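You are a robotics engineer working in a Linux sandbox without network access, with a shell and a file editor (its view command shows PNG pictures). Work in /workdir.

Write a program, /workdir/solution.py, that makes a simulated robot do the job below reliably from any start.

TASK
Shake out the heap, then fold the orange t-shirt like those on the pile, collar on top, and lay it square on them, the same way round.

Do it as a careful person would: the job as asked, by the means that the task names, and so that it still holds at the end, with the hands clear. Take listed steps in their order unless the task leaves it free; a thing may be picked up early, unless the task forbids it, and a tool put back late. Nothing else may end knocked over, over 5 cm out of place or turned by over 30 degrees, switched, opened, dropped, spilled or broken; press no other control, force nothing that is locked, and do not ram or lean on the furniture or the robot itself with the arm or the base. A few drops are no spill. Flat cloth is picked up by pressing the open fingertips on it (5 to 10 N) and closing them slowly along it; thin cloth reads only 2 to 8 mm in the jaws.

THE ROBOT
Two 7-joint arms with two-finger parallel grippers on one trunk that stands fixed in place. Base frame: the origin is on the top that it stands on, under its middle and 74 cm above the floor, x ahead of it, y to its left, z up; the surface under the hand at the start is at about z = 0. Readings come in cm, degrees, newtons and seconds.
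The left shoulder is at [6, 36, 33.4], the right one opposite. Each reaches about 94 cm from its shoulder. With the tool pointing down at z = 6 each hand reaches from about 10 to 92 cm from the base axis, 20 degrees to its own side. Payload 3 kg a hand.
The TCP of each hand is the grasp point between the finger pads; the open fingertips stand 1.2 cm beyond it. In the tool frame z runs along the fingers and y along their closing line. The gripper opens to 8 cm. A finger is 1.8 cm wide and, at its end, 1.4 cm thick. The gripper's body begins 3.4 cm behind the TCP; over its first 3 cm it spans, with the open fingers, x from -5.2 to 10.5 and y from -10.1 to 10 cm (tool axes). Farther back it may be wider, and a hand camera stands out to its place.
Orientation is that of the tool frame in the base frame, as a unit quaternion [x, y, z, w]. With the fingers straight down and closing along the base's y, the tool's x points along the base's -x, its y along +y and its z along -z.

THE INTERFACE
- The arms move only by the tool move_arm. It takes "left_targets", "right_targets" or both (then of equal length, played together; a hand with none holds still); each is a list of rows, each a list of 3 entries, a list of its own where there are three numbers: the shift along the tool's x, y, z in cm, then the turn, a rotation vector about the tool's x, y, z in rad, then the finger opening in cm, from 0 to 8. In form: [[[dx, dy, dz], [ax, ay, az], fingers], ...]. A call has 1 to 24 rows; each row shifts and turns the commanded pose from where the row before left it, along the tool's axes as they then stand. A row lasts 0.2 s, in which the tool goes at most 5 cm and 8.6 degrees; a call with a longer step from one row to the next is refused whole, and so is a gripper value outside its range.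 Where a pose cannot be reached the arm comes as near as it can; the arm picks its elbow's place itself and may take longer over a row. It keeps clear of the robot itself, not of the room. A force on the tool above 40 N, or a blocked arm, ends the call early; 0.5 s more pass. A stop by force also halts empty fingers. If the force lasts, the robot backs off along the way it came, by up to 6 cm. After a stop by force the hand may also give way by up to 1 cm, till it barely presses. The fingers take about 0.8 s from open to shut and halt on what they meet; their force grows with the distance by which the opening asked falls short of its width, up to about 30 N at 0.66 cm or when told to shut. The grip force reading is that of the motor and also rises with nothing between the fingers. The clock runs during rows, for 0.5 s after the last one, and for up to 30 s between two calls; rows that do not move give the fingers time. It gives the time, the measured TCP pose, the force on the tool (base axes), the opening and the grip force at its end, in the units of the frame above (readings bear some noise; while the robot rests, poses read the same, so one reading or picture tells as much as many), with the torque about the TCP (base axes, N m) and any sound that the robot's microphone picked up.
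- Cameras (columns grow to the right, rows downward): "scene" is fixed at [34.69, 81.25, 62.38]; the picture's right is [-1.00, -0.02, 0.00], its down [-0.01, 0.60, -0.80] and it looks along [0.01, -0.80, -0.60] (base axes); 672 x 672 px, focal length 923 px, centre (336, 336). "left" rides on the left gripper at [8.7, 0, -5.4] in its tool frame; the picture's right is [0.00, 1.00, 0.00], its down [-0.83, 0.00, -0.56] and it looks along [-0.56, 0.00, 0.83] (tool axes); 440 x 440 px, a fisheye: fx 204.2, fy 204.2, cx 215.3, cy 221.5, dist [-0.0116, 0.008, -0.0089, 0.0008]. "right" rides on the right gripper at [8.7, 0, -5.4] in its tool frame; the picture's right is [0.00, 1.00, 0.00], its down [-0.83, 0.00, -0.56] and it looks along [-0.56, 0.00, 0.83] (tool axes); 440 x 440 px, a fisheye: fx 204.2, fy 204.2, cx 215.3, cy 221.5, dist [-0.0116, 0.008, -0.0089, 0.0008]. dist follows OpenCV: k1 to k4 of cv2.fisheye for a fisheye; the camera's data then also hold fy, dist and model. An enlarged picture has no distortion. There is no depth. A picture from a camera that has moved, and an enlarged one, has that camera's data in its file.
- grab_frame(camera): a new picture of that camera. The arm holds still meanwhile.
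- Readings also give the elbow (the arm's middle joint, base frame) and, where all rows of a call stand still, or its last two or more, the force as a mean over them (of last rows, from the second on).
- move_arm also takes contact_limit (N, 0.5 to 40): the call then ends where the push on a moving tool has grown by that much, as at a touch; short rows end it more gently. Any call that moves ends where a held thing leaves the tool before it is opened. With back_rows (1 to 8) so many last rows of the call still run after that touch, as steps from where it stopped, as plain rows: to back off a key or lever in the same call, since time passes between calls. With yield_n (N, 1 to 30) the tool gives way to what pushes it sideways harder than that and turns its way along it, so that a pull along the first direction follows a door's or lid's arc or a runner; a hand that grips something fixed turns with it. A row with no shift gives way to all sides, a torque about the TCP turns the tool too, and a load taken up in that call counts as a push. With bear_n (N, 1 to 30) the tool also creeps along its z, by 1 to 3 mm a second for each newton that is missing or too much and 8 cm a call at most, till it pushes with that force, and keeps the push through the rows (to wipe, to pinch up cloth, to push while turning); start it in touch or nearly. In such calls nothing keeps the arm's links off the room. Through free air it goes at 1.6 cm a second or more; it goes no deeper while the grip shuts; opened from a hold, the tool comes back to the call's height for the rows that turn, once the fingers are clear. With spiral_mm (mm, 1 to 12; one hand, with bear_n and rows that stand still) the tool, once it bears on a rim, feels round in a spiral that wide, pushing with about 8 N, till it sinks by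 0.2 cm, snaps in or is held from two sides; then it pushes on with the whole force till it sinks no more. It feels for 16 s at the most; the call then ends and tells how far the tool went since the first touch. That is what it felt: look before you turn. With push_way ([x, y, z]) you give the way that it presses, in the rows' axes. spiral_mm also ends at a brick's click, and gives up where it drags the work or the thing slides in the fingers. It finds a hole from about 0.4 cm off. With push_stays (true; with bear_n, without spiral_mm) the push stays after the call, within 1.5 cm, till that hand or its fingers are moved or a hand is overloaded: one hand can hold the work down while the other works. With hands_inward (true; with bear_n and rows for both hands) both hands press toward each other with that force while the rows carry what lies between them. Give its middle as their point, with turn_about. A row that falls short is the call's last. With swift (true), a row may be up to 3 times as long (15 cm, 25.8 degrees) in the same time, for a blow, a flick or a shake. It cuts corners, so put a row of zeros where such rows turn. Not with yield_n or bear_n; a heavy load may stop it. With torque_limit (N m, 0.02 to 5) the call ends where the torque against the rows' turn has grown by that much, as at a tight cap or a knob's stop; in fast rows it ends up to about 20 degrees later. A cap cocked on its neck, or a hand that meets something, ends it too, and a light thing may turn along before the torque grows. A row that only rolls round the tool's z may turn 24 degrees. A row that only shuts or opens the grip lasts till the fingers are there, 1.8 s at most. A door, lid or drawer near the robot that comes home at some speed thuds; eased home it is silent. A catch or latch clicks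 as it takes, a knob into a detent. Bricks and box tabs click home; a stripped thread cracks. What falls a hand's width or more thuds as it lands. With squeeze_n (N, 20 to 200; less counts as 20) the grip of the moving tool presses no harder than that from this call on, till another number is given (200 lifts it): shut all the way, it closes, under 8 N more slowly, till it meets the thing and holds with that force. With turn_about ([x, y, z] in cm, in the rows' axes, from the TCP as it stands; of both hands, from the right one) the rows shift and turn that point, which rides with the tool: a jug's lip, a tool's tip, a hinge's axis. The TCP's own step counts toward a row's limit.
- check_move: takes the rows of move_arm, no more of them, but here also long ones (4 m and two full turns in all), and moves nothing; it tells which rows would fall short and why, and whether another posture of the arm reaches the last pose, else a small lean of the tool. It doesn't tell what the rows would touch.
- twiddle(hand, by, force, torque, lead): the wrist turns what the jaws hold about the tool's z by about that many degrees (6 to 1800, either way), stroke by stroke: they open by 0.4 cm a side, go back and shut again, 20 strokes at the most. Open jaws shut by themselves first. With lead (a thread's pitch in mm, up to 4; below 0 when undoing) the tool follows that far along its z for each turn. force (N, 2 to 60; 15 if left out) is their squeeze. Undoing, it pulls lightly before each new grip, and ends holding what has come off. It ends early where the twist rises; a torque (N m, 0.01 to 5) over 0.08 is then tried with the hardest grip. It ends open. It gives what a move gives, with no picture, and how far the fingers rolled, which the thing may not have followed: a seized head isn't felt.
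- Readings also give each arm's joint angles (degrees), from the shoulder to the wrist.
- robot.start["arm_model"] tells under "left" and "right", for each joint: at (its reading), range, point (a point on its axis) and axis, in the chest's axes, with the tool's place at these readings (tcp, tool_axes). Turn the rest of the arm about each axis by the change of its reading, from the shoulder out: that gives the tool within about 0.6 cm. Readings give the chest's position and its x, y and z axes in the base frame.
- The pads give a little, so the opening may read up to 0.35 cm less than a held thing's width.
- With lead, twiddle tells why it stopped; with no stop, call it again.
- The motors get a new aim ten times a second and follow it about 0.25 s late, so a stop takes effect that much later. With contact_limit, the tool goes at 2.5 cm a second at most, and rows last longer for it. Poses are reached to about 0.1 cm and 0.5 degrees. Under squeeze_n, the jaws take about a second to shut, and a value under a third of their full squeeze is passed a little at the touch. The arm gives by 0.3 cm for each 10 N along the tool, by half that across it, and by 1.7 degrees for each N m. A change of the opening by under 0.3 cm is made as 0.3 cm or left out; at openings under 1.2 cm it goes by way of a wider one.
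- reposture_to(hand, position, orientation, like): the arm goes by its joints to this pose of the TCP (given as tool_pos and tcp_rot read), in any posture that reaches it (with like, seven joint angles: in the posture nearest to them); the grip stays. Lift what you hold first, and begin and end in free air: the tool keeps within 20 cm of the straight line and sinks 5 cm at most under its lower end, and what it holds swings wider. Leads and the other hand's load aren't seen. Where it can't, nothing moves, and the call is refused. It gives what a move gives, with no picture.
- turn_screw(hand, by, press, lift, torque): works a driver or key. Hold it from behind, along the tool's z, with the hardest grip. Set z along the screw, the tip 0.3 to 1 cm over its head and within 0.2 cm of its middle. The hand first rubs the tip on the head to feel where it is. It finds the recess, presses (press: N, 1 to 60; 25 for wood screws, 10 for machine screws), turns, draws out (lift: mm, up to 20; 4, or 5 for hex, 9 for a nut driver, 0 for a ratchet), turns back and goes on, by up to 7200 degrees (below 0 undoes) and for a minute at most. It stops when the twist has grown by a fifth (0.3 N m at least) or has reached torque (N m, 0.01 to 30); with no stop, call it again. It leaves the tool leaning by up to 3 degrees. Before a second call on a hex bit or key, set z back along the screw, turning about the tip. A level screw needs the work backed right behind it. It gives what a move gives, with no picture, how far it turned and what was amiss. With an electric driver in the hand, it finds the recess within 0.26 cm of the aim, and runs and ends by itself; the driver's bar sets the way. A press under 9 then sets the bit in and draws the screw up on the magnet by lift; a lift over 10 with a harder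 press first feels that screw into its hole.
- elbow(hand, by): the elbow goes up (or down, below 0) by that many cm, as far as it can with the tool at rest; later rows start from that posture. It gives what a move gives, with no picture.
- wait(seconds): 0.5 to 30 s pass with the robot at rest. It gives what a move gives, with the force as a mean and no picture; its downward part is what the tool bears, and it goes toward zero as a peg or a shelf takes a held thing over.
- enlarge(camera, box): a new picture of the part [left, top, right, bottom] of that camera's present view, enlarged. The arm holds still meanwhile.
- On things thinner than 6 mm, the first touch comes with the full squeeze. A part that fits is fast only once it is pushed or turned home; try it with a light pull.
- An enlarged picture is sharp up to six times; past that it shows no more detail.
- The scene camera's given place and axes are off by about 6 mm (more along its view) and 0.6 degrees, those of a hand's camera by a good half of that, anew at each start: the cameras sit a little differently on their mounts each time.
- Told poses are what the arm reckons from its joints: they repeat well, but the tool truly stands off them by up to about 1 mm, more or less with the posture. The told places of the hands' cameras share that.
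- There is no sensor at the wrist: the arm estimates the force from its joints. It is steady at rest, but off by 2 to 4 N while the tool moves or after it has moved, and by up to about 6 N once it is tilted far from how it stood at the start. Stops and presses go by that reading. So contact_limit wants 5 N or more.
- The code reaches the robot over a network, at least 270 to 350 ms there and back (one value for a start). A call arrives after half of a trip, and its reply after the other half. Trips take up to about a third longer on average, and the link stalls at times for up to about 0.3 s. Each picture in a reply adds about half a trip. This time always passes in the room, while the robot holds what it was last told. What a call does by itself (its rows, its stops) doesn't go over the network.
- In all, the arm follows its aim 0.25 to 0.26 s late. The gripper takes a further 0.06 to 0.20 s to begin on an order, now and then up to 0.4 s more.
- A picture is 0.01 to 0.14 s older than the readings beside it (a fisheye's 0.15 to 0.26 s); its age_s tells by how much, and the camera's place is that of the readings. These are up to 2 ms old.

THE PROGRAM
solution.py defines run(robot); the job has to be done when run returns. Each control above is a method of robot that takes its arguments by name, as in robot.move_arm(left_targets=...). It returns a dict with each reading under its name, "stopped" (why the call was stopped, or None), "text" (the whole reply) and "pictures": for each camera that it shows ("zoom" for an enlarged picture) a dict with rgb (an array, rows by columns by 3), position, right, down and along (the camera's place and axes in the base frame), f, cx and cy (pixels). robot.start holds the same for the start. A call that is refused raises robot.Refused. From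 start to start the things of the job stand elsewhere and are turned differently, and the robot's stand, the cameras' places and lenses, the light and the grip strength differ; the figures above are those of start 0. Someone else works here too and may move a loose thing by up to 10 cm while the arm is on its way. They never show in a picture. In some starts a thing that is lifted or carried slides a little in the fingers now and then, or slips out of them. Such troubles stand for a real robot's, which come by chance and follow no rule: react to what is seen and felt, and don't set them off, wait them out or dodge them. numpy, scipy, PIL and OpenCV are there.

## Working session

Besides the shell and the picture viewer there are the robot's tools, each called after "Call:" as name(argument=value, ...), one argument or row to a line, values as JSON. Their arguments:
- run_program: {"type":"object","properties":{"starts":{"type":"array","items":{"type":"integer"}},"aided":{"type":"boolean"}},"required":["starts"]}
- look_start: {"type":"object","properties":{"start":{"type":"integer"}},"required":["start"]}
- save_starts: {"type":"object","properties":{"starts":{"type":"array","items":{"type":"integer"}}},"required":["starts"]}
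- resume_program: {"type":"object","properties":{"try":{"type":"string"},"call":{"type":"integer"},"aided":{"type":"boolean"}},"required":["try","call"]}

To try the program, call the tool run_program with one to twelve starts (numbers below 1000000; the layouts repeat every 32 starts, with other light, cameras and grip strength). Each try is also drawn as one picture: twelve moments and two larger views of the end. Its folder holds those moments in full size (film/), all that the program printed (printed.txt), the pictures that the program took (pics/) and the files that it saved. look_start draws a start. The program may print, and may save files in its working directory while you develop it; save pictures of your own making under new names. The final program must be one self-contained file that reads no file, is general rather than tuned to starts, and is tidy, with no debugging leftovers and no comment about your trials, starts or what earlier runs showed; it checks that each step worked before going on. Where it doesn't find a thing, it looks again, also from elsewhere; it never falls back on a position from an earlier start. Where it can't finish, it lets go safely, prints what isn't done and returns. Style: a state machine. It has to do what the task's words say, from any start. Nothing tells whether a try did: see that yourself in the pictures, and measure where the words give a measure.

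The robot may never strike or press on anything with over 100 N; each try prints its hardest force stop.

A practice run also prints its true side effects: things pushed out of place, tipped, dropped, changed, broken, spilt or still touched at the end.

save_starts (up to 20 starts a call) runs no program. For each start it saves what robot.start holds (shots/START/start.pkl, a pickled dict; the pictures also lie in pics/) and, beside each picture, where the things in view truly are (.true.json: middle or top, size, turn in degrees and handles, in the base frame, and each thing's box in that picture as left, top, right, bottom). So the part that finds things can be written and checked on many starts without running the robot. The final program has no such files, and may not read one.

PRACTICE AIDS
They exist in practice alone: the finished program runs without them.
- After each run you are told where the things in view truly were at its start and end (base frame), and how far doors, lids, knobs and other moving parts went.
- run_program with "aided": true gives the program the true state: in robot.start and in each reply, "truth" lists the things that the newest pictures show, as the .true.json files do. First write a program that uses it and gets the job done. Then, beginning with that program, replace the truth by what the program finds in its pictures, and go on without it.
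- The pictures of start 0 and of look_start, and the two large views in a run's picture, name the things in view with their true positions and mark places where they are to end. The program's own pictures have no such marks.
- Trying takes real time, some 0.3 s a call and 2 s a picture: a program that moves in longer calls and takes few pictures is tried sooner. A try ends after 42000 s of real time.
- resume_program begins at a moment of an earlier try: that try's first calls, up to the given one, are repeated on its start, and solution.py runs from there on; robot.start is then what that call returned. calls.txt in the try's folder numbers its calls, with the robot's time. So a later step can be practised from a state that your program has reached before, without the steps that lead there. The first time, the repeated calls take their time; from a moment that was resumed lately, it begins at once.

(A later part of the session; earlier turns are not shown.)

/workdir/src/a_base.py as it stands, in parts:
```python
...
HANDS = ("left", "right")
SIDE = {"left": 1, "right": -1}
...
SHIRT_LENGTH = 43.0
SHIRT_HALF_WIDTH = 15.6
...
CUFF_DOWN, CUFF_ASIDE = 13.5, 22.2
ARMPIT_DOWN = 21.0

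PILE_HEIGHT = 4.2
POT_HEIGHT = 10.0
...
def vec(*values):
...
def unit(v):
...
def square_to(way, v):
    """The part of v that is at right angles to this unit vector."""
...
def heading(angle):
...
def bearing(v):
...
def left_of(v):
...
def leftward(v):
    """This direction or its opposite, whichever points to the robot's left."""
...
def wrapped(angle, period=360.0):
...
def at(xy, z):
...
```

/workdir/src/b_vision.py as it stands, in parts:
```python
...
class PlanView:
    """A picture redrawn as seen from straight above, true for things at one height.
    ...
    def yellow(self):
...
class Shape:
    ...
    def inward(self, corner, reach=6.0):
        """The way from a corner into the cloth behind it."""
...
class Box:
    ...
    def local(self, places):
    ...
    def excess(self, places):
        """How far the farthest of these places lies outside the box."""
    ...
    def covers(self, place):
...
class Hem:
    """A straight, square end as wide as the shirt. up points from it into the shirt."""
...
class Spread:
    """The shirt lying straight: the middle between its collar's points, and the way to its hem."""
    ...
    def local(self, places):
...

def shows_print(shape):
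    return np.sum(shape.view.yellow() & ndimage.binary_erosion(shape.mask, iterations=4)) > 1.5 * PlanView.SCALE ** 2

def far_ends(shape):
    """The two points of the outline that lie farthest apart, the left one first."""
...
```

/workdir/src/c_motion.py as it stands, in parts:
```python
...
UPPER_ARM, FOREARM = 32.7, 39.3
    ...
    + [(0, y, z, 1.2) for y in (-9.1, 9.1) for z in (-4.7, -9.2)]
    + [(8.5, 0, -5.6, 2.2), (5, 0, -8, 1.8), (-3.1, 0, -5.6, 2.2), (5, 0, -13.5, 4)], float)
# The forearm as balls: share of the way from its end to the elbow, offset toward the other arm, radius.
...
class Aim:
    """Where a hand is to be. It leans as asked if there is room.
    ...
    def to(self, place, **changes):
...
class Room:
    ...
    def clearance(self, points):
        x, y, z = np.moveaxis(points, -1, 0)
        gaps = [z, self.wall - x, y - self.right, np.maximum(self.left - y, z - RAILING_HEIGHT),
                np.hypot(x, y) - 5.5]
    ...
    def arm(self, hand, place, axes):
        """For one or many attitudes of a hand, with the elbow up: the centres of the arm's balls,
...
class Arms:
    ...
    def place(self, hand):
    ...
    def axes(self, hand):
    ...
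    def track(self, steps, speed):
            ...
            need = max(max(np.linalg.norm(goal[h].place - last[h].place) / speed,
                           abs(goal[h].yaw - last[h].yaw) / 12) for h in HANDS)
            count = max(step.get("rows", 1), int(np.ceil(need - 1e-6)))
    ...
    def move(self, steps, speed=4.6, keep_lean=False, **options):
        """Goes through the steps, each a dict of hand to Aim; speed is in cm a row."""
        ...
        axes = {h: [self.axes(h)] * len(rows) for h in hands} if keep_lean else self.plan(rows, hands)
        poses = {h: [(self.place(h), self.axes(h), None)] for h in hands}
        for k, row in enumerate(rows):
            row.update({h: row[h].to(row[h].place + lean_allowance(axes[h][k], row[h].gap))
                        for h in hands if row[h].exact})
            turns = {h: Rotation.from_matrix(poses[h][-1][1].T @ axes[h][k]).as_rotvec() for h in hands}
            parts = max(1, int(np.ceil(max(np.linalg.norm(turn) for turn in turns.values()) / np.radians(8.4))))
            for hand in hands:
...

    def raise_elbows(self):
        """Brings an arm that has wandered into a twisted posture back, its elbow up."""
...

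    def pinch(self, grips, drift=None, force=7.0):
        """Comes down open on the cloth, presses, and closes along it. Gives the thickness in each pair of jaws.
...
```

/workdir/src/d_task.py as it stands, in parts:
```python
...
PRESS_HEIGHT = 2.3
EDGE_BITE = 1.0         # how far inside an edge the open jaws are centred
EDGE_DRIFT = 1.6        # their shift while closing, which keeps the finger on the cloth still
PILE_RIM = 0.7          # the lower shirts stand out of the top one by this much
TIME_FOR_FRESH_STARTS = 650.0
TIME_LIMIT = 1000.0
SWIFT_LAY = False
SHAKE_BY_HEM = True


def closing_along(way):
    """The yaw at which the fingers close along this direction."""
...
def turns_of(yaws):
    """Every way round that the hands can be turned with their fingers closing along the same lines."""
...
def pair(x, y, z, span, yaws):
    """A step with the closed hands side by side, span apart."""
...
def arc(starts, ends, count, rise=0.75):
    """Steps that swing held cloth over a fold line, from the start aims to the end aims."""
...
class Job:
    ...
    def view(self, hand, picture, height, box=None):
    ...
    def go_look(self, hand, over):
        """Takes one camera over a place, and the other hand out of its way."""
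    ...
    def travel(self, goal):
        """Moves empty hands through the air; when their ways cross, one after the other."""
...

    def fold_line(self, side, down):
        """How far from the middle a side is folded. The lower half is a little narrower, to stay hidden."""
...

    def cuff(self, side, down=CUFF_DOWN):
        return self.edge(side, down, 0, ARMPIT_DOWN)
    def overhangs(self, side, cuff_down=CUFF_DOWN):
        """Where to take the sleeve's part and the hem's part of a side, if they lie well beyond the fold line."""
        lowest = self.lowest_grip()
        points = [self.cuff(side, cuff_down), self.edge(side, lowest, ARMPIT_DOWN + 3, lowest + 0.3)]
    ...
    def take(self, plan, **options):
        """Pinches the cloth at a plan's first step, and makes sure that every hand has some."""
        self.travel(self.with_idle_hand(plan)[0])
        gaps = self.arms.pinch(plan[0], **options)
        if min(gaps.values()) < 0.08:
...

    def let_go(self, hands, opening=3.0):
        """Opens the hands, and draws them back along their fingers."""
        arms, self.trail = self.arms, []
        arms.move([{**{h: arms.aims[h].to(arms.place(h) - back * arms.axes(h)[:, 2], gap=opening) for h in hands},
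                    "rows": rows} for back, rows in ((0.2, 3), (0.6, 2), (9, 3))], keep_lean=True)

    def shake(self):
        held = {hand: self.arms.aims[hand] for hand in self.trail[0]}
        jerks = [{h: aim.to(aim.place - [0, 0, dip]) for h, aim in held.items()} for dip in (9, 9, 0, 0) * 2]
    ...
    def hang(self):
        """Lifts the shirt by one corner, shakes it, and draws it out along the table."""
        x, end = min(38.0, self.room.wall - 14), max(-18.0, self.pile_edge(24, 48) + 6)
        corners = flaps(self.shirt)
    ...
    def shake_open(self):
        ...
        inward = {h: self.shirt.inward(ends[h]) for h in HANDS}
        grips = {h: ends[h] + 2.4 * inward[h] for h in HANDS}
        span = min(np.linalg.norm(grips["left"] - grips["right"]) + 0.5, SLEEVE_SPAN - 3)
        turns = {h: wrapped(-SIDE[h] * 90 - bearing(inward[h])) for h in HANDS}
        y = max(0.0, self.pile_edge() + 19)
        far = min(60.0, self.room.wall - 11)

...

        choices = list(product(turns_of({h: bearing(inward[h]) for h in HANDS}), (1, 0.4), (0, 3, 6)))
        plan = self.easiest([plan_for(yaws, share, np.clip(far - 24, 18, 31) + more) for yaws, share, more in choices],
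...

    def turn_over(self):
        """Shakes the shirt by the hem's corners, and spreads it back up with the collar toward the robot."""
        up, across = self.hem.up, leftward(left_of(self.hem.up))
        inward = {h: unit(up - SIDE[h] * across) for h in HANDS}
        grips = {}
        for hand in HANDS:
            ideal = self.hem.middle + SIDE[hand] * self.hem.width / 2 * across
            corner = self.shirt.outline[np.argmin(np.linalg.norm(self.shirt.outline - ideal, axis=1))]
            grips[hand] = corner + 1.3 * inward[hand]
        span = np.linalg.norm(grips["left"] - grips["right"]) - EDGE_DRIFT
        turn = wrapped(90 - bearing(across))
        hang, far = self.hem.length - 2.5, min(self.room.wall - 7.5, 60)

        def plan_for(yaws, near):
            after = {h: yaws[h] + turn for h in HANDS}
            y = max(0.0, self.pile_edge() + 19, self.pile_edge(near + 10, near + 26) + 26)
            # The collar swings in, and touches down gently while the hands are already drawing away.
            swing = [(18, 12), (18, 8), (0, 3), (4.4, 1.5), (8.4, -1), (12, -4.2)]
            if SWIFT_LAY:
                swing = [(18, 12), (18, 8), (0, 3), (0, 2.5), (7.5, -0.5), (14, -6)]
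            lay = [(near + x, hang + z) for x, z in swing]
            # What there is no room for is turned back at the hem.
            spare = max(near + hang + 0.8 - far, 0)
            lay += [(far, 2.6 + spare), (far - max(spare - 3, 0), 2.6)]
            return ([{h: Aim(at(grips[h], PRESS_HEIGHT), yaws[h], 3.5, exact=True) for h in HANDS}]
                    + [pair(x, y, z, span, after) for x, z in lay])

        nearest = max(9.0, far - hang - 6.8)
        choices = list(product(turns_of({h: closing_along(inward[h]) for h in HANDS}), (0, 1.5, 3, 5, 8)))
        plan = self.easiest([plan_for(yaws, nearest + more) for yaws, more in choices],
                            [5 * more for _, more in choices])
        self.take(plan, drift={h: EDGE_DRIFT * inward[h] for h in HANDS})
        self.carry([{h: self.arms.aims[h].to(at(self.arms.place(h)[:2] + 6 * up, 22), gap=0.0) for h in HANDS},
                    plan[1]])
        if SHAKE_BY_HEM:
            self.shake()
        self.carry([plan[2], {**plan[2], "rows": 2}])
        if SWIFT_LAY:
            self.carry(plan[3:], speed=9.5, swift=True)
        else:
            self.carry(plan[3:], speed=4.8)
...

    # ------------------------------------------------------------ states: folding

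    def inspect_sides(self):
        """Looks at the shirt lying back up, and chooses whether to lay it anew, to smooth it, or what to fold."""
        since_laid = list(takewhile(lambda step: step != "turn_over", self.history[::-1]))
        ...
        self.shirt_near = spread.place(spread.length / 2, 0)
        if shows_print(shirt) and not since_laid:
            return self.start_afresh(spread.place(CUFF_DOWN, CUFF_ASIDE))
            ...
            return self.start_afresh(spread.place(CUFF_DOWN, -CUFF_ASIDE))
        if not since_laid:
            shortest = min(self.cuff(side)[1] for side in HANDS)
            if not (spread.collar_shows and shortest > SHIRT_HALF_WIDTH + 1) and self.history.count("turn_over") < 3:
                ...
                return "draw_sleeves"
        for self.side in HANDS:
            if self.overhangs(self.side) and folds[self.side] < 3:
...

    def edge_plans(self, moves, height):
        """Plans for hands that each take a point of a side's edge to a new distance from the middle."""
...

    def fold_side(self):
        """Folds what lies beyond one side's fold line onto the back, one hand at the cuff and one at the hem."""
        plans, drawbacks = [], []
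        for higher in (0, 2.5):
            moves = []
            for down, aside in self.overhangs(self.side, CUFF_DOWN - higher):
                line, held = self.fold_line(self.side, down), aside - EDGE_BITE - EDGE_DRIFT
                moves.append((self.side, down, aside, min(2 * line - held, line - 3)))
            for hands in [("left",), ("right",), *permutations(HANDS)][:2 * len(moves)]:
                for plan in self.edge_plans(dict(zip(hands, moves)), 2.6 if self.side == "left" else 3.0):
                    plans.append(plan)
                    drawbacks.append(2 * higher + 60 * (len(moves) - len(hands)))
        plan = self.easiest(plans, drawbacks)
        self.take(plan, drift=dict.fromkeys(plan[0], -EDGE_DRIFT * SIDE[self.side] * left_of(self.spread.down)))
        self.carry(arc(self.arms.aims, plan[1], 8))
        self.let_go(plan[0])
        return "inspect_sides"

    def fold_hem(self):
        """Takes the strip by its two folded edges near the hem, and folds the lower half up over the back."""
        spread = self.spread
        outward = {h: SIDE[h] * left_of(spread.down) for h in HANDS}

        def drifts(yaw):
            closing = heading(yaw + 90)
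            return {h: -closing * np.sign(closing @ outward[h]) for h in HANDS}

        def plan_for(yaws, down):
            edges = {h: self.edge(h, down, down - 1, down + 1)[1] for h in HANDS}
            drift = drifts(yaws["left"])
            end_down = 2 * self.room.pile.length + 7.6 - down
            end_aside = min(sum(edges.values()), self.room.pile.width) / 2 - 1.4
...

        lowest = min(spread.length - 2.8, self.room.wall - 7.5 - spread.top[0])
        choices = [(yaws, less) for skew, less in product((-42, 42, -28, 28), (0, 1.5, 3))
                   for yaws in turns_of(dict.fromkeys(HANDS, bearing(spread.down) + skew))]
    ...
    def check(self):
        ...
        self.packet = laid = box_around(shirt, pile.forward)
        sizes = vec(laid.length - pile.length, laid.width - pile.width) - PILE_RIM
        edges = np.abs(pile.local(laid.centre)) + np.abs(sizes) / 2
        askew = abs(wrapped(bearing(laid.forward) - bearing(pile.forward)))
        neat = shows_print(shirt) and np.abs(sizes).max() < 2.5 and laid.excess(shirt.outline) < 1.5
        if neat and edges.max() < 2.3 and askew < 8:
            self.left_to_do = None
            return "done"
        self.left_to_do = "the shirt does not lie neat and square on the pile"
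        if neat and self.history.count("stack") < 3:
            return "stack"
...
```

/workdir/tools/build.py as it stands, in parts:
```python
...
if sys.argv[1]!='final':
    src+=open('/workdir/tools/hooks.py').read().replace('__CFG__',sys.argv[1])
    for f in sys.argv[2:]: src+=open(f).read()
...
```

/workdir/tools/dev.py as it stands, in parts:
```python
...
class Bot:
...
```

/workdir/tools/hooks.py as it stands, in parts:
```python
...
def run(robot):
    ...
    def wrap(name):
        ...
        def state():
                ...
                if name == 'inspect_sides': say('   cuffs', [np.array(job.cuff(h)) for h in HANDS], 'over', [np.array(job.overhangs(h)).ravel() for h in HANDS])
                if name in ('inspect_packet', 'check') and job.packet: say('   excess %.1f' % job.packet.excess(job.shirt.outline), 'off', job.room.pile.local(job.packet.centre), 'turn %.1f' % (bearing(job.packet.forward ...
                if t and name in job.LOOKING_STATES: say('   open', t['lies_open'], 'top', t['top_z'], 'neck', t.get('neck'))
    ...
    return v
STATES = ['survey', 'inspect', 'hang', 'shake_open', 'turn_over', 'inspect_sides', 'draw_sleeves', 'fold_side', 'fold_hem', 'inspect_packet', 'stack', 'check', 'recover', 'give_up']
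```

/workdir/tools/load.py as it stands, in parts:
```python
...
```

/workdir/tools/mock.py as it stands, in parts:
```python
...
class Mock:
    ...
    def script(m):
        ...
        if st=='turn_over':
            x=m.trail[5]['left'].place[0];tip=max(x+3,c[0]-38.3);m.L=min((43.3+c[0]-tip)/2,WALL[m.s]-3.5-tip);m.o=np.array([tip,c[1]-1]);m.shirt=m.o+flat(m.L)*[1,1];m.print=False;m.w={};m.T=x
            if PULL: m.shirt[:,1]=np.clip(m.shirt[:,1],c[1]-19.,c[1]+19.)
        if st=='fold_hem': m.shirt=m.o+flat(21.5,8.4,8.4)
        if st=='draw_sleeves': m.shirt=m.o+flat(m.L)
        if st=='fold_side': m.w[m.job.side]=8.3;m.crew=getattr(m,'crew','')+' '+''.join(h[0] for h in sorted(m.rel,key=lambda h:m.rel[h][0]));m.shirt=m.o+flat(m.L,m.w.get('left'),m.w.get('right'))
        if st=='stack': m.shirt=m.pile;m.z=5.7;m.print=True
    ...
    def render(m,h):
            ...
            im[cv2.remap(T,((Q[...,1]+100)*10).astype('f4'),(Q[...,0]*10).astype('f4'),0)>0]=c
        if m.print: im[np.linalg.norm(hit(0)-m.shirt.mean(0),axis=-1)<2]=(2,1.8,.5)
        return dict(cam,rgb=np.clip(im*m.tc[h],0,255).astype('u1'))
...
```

View /workdir/viz/a.png

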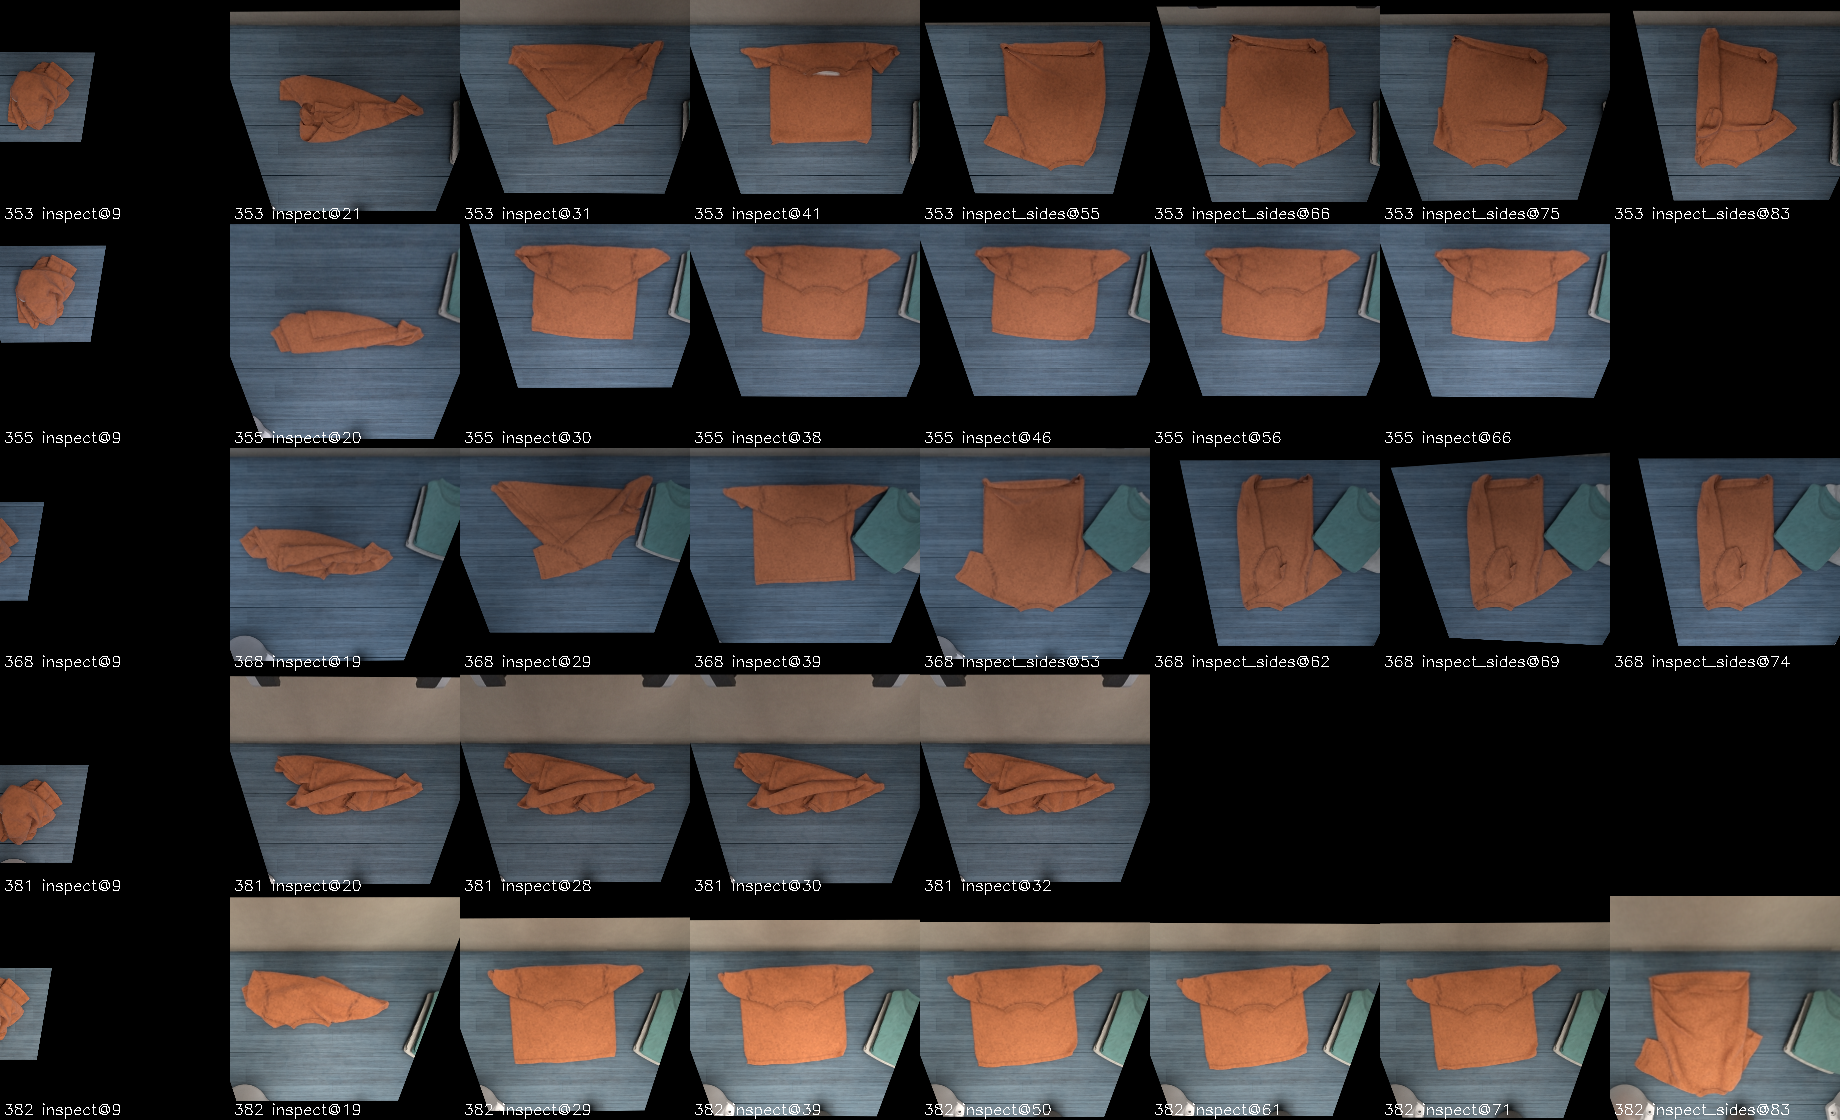

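```bash
cd /workdir && cat runs/025_start381/notes.txt | cut -c1-170 && sed -n 8,30p runs/025_start381/log.txt | cut -c1-230; cat tools/layouts.py | head -20
```

```text
variant swift True shake True loose True
== survey call 0 t 0 real 0
   open 0.21 top 10.6 neck [36.3, 28.7, 0.2]
== inspect call 6 t 6.3 real 22
   open 0.21 top 10.6 neck [36.3, 28.7, 0.2]
== hang call 9 t 10.6 real 32
== inspect call 17 t 42.0 real 678
   ends ([[ 42.2,  26.1],
       [ 35.7, -19.9]])
   open 0.38 top 5.3 neck [30.1, 3.9, 4.4]
== shake_open call 20 t 45.7 real 694
   TROUBLE a pinch came up empty
== recover call 23 t 60.0 real 871
== inspect call 25 t 63.9 real 977
   ends ([[ 43.1,  26.3],
       [ 36.2, -20.5]])
   open 0.39 top 5.2 neck [29.7, 3.4, 4.2]
== shake_open call 28 t 68.8 real 997
   TROUBLE the hands have no room to take the shirt there
== recover call 28 t 68.8 real 997
== inspect call 28 t 68.8 real 997
   ends ([[ 43. ,  26.3],
       [ 36. , -20.5]])
   open 0.39 top 5.2 neck [29.7, 3.4, 4.2]
== shake_open call 30 t 68.8 real 1003
   TROUBLE the hands have no room to take the shirt there
== recover call 30 t 68.8 real 1004
== inspect call 30 t 68.8 real 1004
   open 0.39 top 5.2 neck [29.7, 3.4, 4.2]
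== shake_open call 32 t 68.8 real 1009
13 hang move_arm t=27.8 n=8 L(32.4,23.0,1.8) g0.37 F(0.3,-1.9,7.1) J(16,17,10,156,-26,33) R(36.1,-46.9,38.0) g8.0 F(0.1,-2.2,1.5) J(1,-38,-16,144,-12,83)  
14 hang move_arm t=31.9 n=16 L(35.7,17.9,56.9) g0.37 F(0.3,0.6,-2.1) J(17,-34,9,116,5,98) R(36.1,-46.9,38.0) g8.0 F(-0.5,-0.2,1.8) J(1,-38,-16,144,-12,83)  
15 hang move_arm t=35.1 n=8 L(35.4,18.0,57.0) g0.37 F(1.4,-0.6,-1.3) J(16,-35,10,116,6,99) R(36.1,-46.9,38.0) g8.0 F(-1.5,-0.1,-0.3) J(1,-38,-16,144,-12,83)  
16 hang move_arm t=39.5 n=17 L(35.5,-17.9,2.9) g0.37 F(0.0,0.4,0.0) J(40,42,21,110,-26,33) R(36.1,-46.9,38.0) g8.0 F(-0.9,0.1,-0.6) J(1,-38,-16,144,-12,83)  
17 hang move_arm t=42.0 n=8 L(35.6,-17.9,11.9) g2.97 F(0.5,-0.7,-1.5) J(36,31,26,112,-20,41) R(36.1,-46.9,38.0) g8.0 F(-0.9,0.1,-0.5) J(1,-38,-16,144,-12,83)  
18 inspect move_arm t=45.7 n=10 L(36.5,3.8,38.1) g7.96 F(0.7,-1.5,-1.0) J(16,-17,25,127,14,77) R(36.0,-25.2,37.9) g8.0 F(0.3,-1.8,0.1) J(12,-37,5,145,6,82)  
21 shake_open move_arm t=52.9 n=18 L(42.5,23.8,13.0) g3.96 F(-0.7,-2.0,1.3) J(-17,-3,44,159,-90,35) R(35.8,-17.6,13.0) g4.0 F(1.3,-1.8,1.3) J(34,-7,-3,162,5,29)  
22 shake_open move_arm t=55.3 n=7 L(40.7,23.1,3.9) g3.96 F(0.2,-2.3,0.2) J(-24,20,42,155,-122,34) R(35.8,-16.8,2.6) g4.0 F(0.0,-0.9,3.2) J(43,18,-7,152,-33,26)  
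23 shake_open move_arm t=60.0 n=8 L(41.9,23.6,2.0) g0.0 F(-0.2,-2.0,3.9) J(-24,25,39,152,-125,37) R(35.9,-17.2,1.6) g0.39 F(-0.7,-2.2,11.6) J(43,19,-8,152,-34,25)  
24 recover move_arm t=61.0 n=1 L(41.9,23.5,2.8) g0.0 F(0.0,-1.2,-2.2) J(-24,23,40,153,-123,36) R(35.8,-17.3,2.4) g0.39 F(-0.5,-0.9,-1.5) J(42,18,-8,152,-33,26)  
25 recover move_arm t=63.9 n=8 L(37.4,21.9,10.5) g2.99 F(0.9,-1.5,-1.8) J(-23,-4,46,163,-104,19) R(35.8,-14.2,10.9) g2.99 F(0.0,-1.4,0.5) J(42,3,-2,152,-23,41)  
26 inspect move_arm t=68.8 n=19 L(36.5,5.1,38.1) g8.0 F(0.4,-0.2,-1.8) J(7,-21,32,128,17,78) R(35.9,-24.0,38.0) g8.0 F(-0.2,-1.4,-0.5) J(22,-37,-2,144,2,81)  
import json,glob,numpy as np
WALL={**{i:75 for i in range(32)},11:50,29:50,9:55,18:55,30:55,10:60,**{i:65 for i in (0,1,2,5,7,13,17,19,20,21,25,26)},4:70,8:70,16:70}
def things(s):
    T={}
    for f in glob.glob(f'/workdir/shots/{s}/pics/*.true.json'):
        for t in json.load(open(f))['things']: T[t['name']]=t
    return T
if __name__=='__main__':
    for s in range(32):
        T=things(s)
        if s==0: print(T)
        p=[t for n,t in T.items() if 'pile' in n or 'folded' in n]
        h=[t for n,t in T.items() if n.startswith('orange')]
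        pot=[t for n,t in T.items() if 'pot' in n]
        if not p: print(s,'no pile',list(T));continue
        p=p[0];c=np.array(p.get('centre',p.get('top'))[:2]);a=np.radians(p.get('yaw',p.get('yaw_deg',p.get('turn',0)))+90);u=np.array([np.cos(a),np.sin(a)]);v=np.array([-u[1],u[0]])
        d=lambda q,sy:np.hypot(q[0]-6,q[1]-sy)
        cs={'FL':c+10*u+8*v,'FR':c+10*u-8*v,'NL':c-10.5*u+8*v,'NR':c-10.5*u-8*v}
        print(s,'wall',WALL[s],'pile',c,'%.0f'%np.degrees(a),'| L:',*['%s %.0f'%(k,d(q,36)) for k,q in cs.items()],'| R:',*['%s %.0f'%(k,d(q,-36)) for k,q in cs.items()],'| heap',h[0]['centre'][:2] if h else None,'pot',pot[0].get('centre',pot[0].get('top'))[:2] if pot else None)
```

```bash
cd /workdir && for s in 359 374 368; do grep -A3 -E "== (check|inspect_packet)" runs/025_start$s/notes.txt | cut -c1-150; done; python3 tools/final.py 025 s=11 per=4
```

```text
== inspect_packet call 81 t 218.0 real 3006
   packet Box(centre=([29.1, -3.6]), forward=([-1. , -0.2]), length=(22.92), width=(16.67))
   excess 0.7 off [-18.3  29.9] turn -159.1 pile 21.5 17.5
   open 0.26 top 6.3 neck [18.5, -4.6, 0.2]
--
== check call 92 t 249.9 real 3574
   packet Box(centre=([ 43.4, -35.9]), forward=([ 1. , -0.1]), length=(24.00), width=(16.53))
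   excess 1.5 off [ 0.4 -0.1] turn 2.0 pile 21.5 17.5
   open 0.28 top 9.9 neck [55.5, -36.6, 3.4]
== inspect_packet call 87 t 221.7 real 3162
   packet Box(centre=([34.6, -4.1]), forward=([-1. , -0.2]), length=(24.45), width=(16.02))
   excess 0.8 off [-15.3  38. ] turn -178.5 pile 21.2 17.2
   open 0.26 top 6.4 neck [24.3, -5.3, 0.2]
--
== check call 99 t 258.1 real 3706
   packet Box(centre=([ 56.8, -39.9]), forward=([1. , 0.1]), length=(21.75), width=(16.29))
   excess 0.9 off [ 1.1 -0.8] turn -2.3 pile 21.2 17.2
   open 0.26 top 8.8 neck [67.4, -38.5, 1.5]
== inspect_packet call 88 t 226.5 real 3141
   packet Box(centre=([33.3,  4.1]), forward=([-1. , -0.1]), length=(21.88), width=(16.67))
   excess 1.1 off [-27.3  13.1] turn -136.7 pile 21.4 17.1
   open 0.23 top 6.8 neck [23.3, 3.8, 0.2]
--
== check call 102 t 263.1 real 3685
   packet Box(centre=([ 46.6, -23. ]), forward=([ 0.8, -0.6]), length=(21.60), width=(16.93))
   excess 0.5 off [-0.1  0.1] turn 3.0 pile 21.4 17.1
   open 0.25 top 8.9 neck [55.0, -28.6, 4.3]
(704, 1320, 3)
```

View /workdir/viz/a.png

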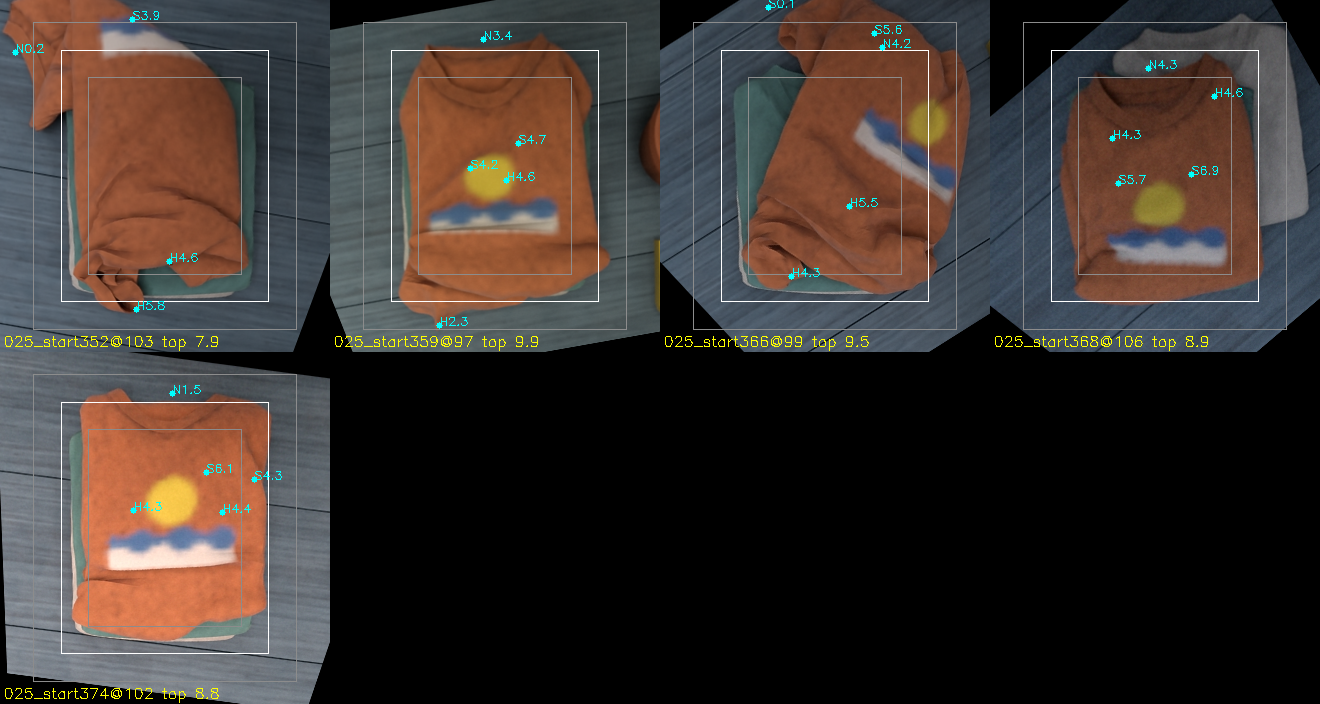

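```bash
cd /workdir && cp -r src src_v4 && python3 - <<'EOF'
import re
def sub(path, old, new, count=1):
    s=open(path).read(); assert s.count(old)>=1, (path, old[:60]); assert count!=1 or s.count(old)==1, ('multi', old[:60]); open(path,'w').write(s.replace(old,new))
def between(path, a, b, new):
    s=open(path).read(); i=s.index(a); j=s.index(b,i); open(path,'w').write(s[:i]+new+s[j:])
A,B,C,D=['src/%s.py'%n for n in ('a_base','b_vision','c_motion','d_task')]
sub(A,"ARMPIT_DOWN = 21.0\n","ARMPIT_DOWN = 21.0\nSUN_DOWN = 13.3         # the yellow sun of the print on its front\n")
between(B,"def shows_print(shape):","def far_ends",'''def find_sun(shape):
    """The middle of the print's yellow sun, if the shirt shows its front."""
    points = shape.view.places(shape.view.yellow() & ndimage.binary_erosion(shape.mask, iterations=4))
    return np.median(points, 0) if len(points) > 1.5 * PlanView.SCALE ** 2 else None


''')
# ---- motion
sub(C,"+ [(8.5, 0, -5.6, 2.2), (5, 0, -8, 1.8),","+ [(8.5, 0, -5.6, 2.2), (9.7, 0, -4.8, 1.3), (5, 0, -8, 1.8),")
sub(C,"gaps = [z, self.wall - x,","gaps = [z - 0.4, self.wall - x,")
sub(C,"abs(goal[h].yaw - last[h].yaw) / 12) for h in HANDS)","abs(goal[h].yaw - last[h].yaw) / max(2 * speed, 12)) for h in HANDS)")
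sub(C,"""        poses = {h: [(self.place(h), self.axes(h), None)] for h in hands}
""","""        poses = {h: [(self.place(h), self.axes(h), None)] for h in hands}
        longest_turn = np.radians(25.0 if "swift" in options else 8.4)
""")
sub(C,"for turn in turns.values()) / np.radians(8.4))))","for turn in turns.values()) / longest_turn)))")
between(C,"    def raise_elbows(self):","    def pinch(",'''    def upper_arm_roll(self, hand):
        return abs(self.readings[f"{hand}_joint angles"][2])

    def raise_elbows(self):
        """Brings an arm that has wandered into a twisted posture back, its elbow up."""
        for hand in HANDS:
            shoulder = self.room.shoulders[hand]
            axis = unit(self.room.arm(hand, self.place(hand), self.axes(hand))[0][-1] - shoulder)
            spoke = square_to(axis, np.array(self.readings[f"{hand}_elbow"]) - shoulder)
            sunk = np.linalg.norm(spoke) * np.sqrt(1 - axis[2] ** 2) - spoke[2]
            joints, roll = np.array(self.readings[f"{hand}_joint angles"]), self.upper_arm_roll(hand)
            elbow_swing = UPPER_ARM * abs(heading(joints[1])[1]) * (1 - heading(roll / 2)[0])
            with suppress(self.robot.Refused):
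                if roll > 25 and elbow_swing < 4 and self.place(hand)[2] > 30:
                    joints[[0, 1, 2, 4]] = -SIDE[hand] * bearing(axis), joints[1] * np.sign(90 - roll), 0, 0
                    self.readings = self.robot.reposture_to(hand=hand, position=self.place(hand).tolist(),
                                                            orientation=self.readings[f"{hand}_tcp_rot"],
                                                            like=joints.tolist())
                elif sunk > 1.3:
                    self.readings = self.robot.elbow(hand=hand, by=float(sunk))

''')
# ---- task
sub(D,"SWIFT_LAY = False\nSHAKE_BY_HEM = True\n","RELAY_HIDDEN = False\n")
sub(D,"PILE_RIM = 0.7 ","HEM_MARGIN = 1.7        # how far above the hem the shirt's sides are taken to spread it\nPILE_RIM = 0.7 ")
between(D,"    def fold_line(","    def cuff(",'''    def off_the_pile(self, place, way):
        """The first place along this way where open fingers have room beside the pile, unless it lies on it."""
        pile = self.room.pile
        places = [place + step * way for step in range(5)]
        return next((p for p in places if pile.covers(p) or pile.excess(p) > 4), places[-1])

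    def fold_line(self, side, down):
        """How far from the middle a side is folded. The lower half is a little narrower, to stay hidden."""
        narrowing = np.interp(down, [CUFF_DOWN, SHIRT_LENGTH], [0, 0.5]) + 0.3 * (side == "right")
        return (self.room.pile.width + PILE_RIM) / 2 - narrowing

    def lowest_grip(self, margin):
        """How far down the shirt its sides are taken: above a turned-back hem, and this far from the wall."""
        length = self.spread.length
        return min(length - max(2.5, (SHIRT_LENGTH - length) / 2), self.room.wall - margin - self.spread.top[0])

    def edge(self, side, ideal, first, last):
        """Of the points between first and last that lie about farthest out on a side, the one nearest to ideal.

        All are distances down from the collar; the point comes as its distances down and out.
        """
        outline = self.shirt.outline
        down, aside = self.spread.local(outline)
        aside = np.where((down > first) & (down < last), SIDE[side] * aside, -100)
        by_the_pile = np.array([self.room.pile.excess(point) < 3.5 for point in outline])
        index = np.argmin(np.abs(down - ideal) - 0.5 * aside + 100 * (aside < aside.max() - 3) + 20 * by_the_pile)
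        return down[index], aside[index]

''')
sub(D,"lowest = self.lowest_grip()","lowest = self.lowest_grip(5.0)")
sub(D,'''        self.travel(self.with_idle_hand(plan)[0])
''','''        for hand in plan[0]:
            if self.arms.upper_arm_roll(hand) > 70:
                # There the upper arm stands upright, and can roll back without a swing of the elbow.
                self.go_look(hand, (32, -7 * SIDE[hand]))
        self.travel(self.with_idle_hand(plan)[0])
''')
between(D,"    def let_go(","    def shake(",'''    def let_go(self, hands, opening=3.0):
        """Opens the hands, draws the fingers out of the cloth, and lifts them."""
        arms, self.trail = self.arms, []
        arms.move([{**{h: arms.aims[h].to(arms.place(h) - back * arms.axes(h)[:, 2] + [0, 0, up], gap=opening)
                       for h in hands}, "rows": rows}
                   for back, up, rows in ((0.2, 0, 3), (0.6, 0, 2), (3, 0, 1), (3, 6, 2))], keep_lean=True)

''')
sub(D,"x, end = min(38.0, self.room.wall - 14), max(-18.0, self.pile_edge(24, 48) + 6)","x, end = min(38.0, self.room.wall - 19), max(-18.0, self.pile_edge(20, 48) + 7)")
sub(D,"""        grips = {h: ends[h] + 2.4 * inward[h] for h in HANDS}
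""","""        grips = {h: self.off_the_pile(ends[h] + 2.4 * inward[h], inward[h]) for h in HANDS}
        # Close to the wall, there is room only for the gripper's narrow side.
        closing = {h: bearing(inward[h]) if grips[h][0] < self.room.wall - 9.5 else 0.0 for h in HANDS}
""")
sub(D,"y = max(0.0, self.pile_edge() + 19)\n","y = max(0.0, self.pile_edge() + 22)\n")
sub(D,"turns_of({h: bearing(inward[h]) for h in HANDS})","turns_of(closing)")
between(D,"    def turn_over(self):","    # ------------------------------------------------------------ states: folding",'''    def turn_over(self):
        """Shakes the shirt by its sides at the hem, and spreads it back up with the collar toward the robot."""
        hem, outline = self.hem, self.shirt.outline
        outward = {h: SIDE[h] * leftward(left_of(hem.up)) for h in HANDS}
        grips = {}
        for hand in HANDS:
            beside = hem.middle + HEM_MARGIN * hem.up + (hem.width / 2 + 1) * outward[hand]
            grips[hand] = outline[np.argmin(np.linalg.norm(outline - beside, axis=1))] - EDGE_BITE * outward[hand]
        span = np.linalg.norm(grips["left"] - grips["right"]) - 2 * EDGE_DRIFT + 0.6
        turn = wrapped(90 - bearing(outward["left"]))
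        # The hands swivel with the held corners, first into the hanging cloth's plane, so that these don't twist.
        swivels = (90, 180) if hem.up[0] > 0 else (-90, 0)
        hang = hem.length - HEM_MARGIN - 0.5
        far = min(max(self.room.wall - 7, 50), self.room.wall - 4.3, 61)

        def plan_for(yaws, share, near):
            hanging, laid = ({h: yaws[h] + turn + SIDE[h] * share * swivel for h in HANDS} for swivel in swivels)
            y = max(0.0, self.pile_edge() + 20, self.pile_edge(near + 8, near + 32) + 27)
            # The collar swings in, and touches down while the hands are already drawing away.
            swing = [(18, 12), (18, 8), (0, 3), (0, 2.5), (7.5, -0.5), (14, -6)]
            # What there is no room for is turned back at the hem.
            spare = max(near - 2 + hang - far, 0)
            return ([{h: Aim(at(grips[h], PRESS_HEIGHT), yaws[h], 3.5, exact=True) for h in HANDS}]
                    + [pair(near + x, y, hang + z, span, hanging) for x, z in swing]
                    + [pair(far, y, 3.0 + spare, span, laid), pair(far - max(spare - 3, 0), y, 2.6, span, laid)])

        choices = list(product(turns_of(dict.fromkeys(HANDS, closing_along(outward["left"]))), (1, 0.75, 0),
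                               (0, 1.5, 3, 5, 8)))
        plan = self.easiest([plan_for(yaws, share, max(9.0, far - hang - 8) + more) for yaws, share, more in choices],
                            [40 * (1 - share) + 5 * more for _, share, more in choices])
        self.take(plan, drift={h: -EDGE_DRIFT * outward[h] for h in HANDS})
        self.carry([{h: aim.to(at(self.arms.place(h)[:2] + 6 * hem.up, 22), gap=0.0,
                               yaw=(aim.yaw + plan[1][h].yaw) / 2) for h, aim in plan[0].items()}, plan[1]])
        self.shake()
        self.carry([plan[2], {**plan[2], "rows": 2}])
        self.carry(plan[3:], speed=9.5, swift=True)
        self.let_go(HANDS)
        self.spread = Spread(np.mean([plan[-2][h].place[:2] for h in HANDS], 0) - [hang, 0], vec(1, 0))
        self.shirt_near = self.spread.place(SHIRT_LENGTH / 2, 0)
        self.left_to_do = "the shirt is not folded or laid on the pile"
        return "inspect_sides"

''')
sub(D,"chooses whether to lay it anew, to smooth it, or what to fold.","chooses whether to lay it anew or what to fold.")
sub(D,"if shows_print(shirt) and not since_laid:","if find_sun(shirt) is not None and not since_laid:")
between(D,"        if not since_laid:\n            shortest","        for self.side in HANDS:",'''        hidden = min(self.cuff(side)[1] for side in HANDS) < SHIRT_HALF_WIDTH + 3
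        askew = not spread.collar_shows or abs(bearing(spread.down)) > 9 or (RELAY_HIDDEN and hidden)
        if askew and not since_laid and self.history.count("turn_over") < 3:
            length = min(spread.length, self.room.wall - 3 - spread.top[0])
            self.hem = Hem(spread.place(length, 0), -spread.down, 2 * SHIRT_HALF_WIDTH, length=max(length, 41))
            return "turn_over"
''')
between(D,"    def edge_plans(","    def fold_hem(",'''    def fold_side(self):
        """Folds what lies beyond one side's fold line onto the back, one hand at the cuff and one at the hem."""
        spread, way = self.spread, SIDE[self.side]

        def plan_for(points, yaws):
            grips, ends = {}, {}
            for hand, (down, aside) in points.items():
                line = self.fold_line(self.side, down)
                end = min(2 * line - (aside - EDGE_BITE - EDGE_DRIFT), line - 3)
                grips[hand] = Aim(at(spread.place(down, way * (aside - EDGE_BITE)), PRESS_HEIGHT), yaws[hand], 3.5,
                                  exact=True)
                ends[hand] = Aim(at(spread.place(down, way * end), 2.8 - 0.2 * way), yaws[hand], 0.0)
            return [grips, ends]

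        plans, drawbacks = [], []
        for higher in (0, 2.5):
            points = self.overhangs(self.side, CUFF_DOWN - higher)
            for hands in [("left",), ("right",), *permutations(HANDS)][:2 * len(points)]:
                for yaws in turns_of(dict.fromkeys(hands, bearing(spread.down))):
                    plans.append(plan_for(dict(zip(hands, points)), yaws))
                    drawbacks.append(2 * higher + 60 * (len(points) - len(hands)))
        plan = self.easiest(plans, drawbacks)
        self.take(plan, drift=dict.fromkeys(plan[0], -EDGE_DRIFT * way * left_of(spread.down)))
        self.carry(arc(self.arms.aims, plan[1], 8))
        self.let_go(plan[0])
        return "inspect_sides"

''')
sub(D,"end_down = 2 * self.room.pile.length + 7.6 - down","end_down = 2 * self.room.pile.length + 6.6 - down")
sub(D,"lowest = min(spread.length - 2.8, self.room.wall - 7.5 - spread.top[0])","lowest = min(spread.length - 2.8, self.room.wall - 5.5 - spread.top[0])")
sub(D,"product((-42, 42, -28, 28), (0, 1.5, 3))","product((-42, 42, -28, 28), (0, 1.5, 3, 4.5))")
between(D,"        sizes = vec(laid.length","            self.left_to_do = None",'''        sizes = vec(laid.length - pile.length, laid.width - pile.width) - PILE_RIM
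        edges = np.abs(pile.local(laid.centre)) + np.abs(sizes) / 2
        askew = abs(wrapped(bearing(laid.forward) - bearing(pile.forward)))
        # The print lies at its place only if the front is smooth and the collar is neither bent down nor aside.
        sun = find_sun(shirt)
        smooth = sun is not None and np.abs(laid.local(sun) - [laid.length / 2 - SUN_DOWN, 0]).max() < 1.6
        neat = smooth and np.abs(sizes).max() < 1.9 and laid.excess(shirt.outline) < 1.5
        if neat and edges.max() < 2.0 and askew < 8:
''')
for f in ('tools/hooks.py','tools/mock.py'): sub(f,"'draw_sleeves', ","")
sub('tools/hooks.py',"'pile %.1f %.1f' % (job.room.pile.length, job.room.pile.width))","'pile %.1f %.1f' % (job.room.pile.length, job.room.pile.width), 'sun', (lambda p: p is not None and job.packet.local(p) - [job.packet.length / 2, 0])(find_sun(job.shirt)))")
sub('tools/mock.py',"x=m.trail[5]['left'].place[0];tip=max(x+3,c[0]-38.3);m.L=min((43.3+c[0]-tip)/2,WALL[m.s]-3.5-tip)","x=m.trail[5]['left'].place[0];tip=max(x-2,c[0]-40.8);m.L=min(43,c[0]+2.2-tip)")
sub('tools/mock.py',"            if PULL: m.shirt[:,1]=np.clip(m.shirt[:,1],c[1]-19.,c[1]+19.)\n","")
sub('tools/mock.py',"        if st=='draw_sleeves': m.shirt=m.o+flat(m.L)\n","")
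sub('tools/mock.py',"im[np.linalg.norm(hit(0)-m.shirt.mean(0),axis=-1)<2]","im[np.linalg.norm(hit(m.z)-m.job.room.pile.place(-2.7,0),axis=-1)<2]")
EOF
cat tools/mockall.sh; cd tools; OMP_NUM_THREADS=1 python3 mock.py 29
```

```text
cd /workdir/tools; (OMP_NUM_THREADS=1 python3 mock.py $(seq 0 15) > /tmp/m1.txt 2>&1 &  OMP_NUM_THREADS=1 python3 mock.py $(seq 16 31) > /tmp/m2.txt 2>&1; wait); cat /tmp/m1.txt /tmp/m2.txt | grep -v "^The shirt lies" | cut -c1-${1:-330}
The shirt lies folded on the pile.
29 wall 50 ['stack', 'check'] 16 T 9.0 top 7,-1 L 41  rl lr rows 624 calls 76 cpu 15 | hang.pin.l(15,-20) open.pin.l(0,-25) open.rel.l(-10,-20) open.rel.r(-10,20) over.rel.l(-20,-20) over.rel.r(-20,10) side.pin.r(-25,10) side.rel.r(-20,15) _hem.pin.r(10,-25) _hem.rel.l(25,10) _hem.rel.r(30,-30) tack.pin.r(15,-30) tack.rel.l(10,20) tack.rel.r(30,-10)
    hang pin left [32.5 23.3  2.6] cam dir [-0.5  0.7] lean [ 15. -20.]
    hang rel left [ 31.  -18.    3.1] cam dir [-0.4  0.9] lean [ 0. -0.]
    shake_open pin left [31.  22.2  2.6] cam dir [0.  0.9] lean [ -0. -25.]
    shake_open pin right [ 31.  -16.2   2.6] cam dir [-0.  -0.9] lean [ 0. 20.]
    shake_open rel left [39.  20.2  7.1] cam dir [-0.   0.9] lean [-10. -20.]
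    shake_open rel right [ 39.  -20.2   7.1] cam dir [-0.  -0.9] lean [-10.  20.]
    turn_over pin left [23.  12.9  3. ] cam dir [0.9 0. ] lean [20.  0.]
    turn_over pin right [ 23.  -12.9   3. ] cam dir [0.9 0. ] lean [20.  0.]
    turn_over rel left [45.7 13.2  2.7] cam dir [-0.9  0.1] lean [-20. -20.]
    turn_over rel right [ 45.7 -13.2   2.7] cam dir [-0.9 -0. ] lean [-20.  10.]
    fold_side pin left [44.3 11.7  3.3] cam dir [-1.  0.] lean [-15.  -5.]
    fold_side pin right [20.2 18.3  2.9] cam dir [-1. -0.] lean [-10.  -0.]
    fold_side rel left [44.8  2.8  2.7] cam dir [-1.  0.] lean [-15. -15.]
    fold_side rel right [20.6 -2.9  2.7] cam dir [-1. -0.] lean [-10.  15.]
    fold_side pin left [ 20.6 -20.1   2.9] cam dir [-1.  0.] lean [-5.  0.]
    fold_side pin right [ 43.9 -13.4   3.6] cam dir [-0.9 -0. ] lean [-25.  10.]
    fold_side rel left [20.8  1.   3.1] cam dir [-1.  0.] lean [-10. -10.]
    fold_side rel right [45.  -4.6  3.1] cam dir [-0.9 -0. ] lean [-20.  15.]
    fold_hem pin left [40.   5.8  3.7] cam dir [-0.7  0.7] lean [ 0. 10.]
    fold_hem pin right [40.4 -8.6  4.1] cam dir [-0.7  0.6] lean [ 10. -25.]
    fold_hem rel left [23.1  5.7  4.3] cam dir [-0.7  0.7] lean [25. 10.]
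    fold_hem rel right [23.  -7.8  4.2] cam dir [-0.6  0.5] lean [ 30. -30.]
    stack pin left [24.6  5.7  4. ] cam dir [-0.  1.] lean [10. -0.]
    stack pin right [25.  -9.4  4.6] cam dir [-0.1 -0.9] lean [ 15. -30.]
    stack rel left [ 27.9 -34.8   8.8] cam dir [0.1 0.9] lean [10. 20.]
    stack rel right [ 26.1 -48.5   8.8] cam dir [-0.2 -1. ] lean [ 30. -10.]
```

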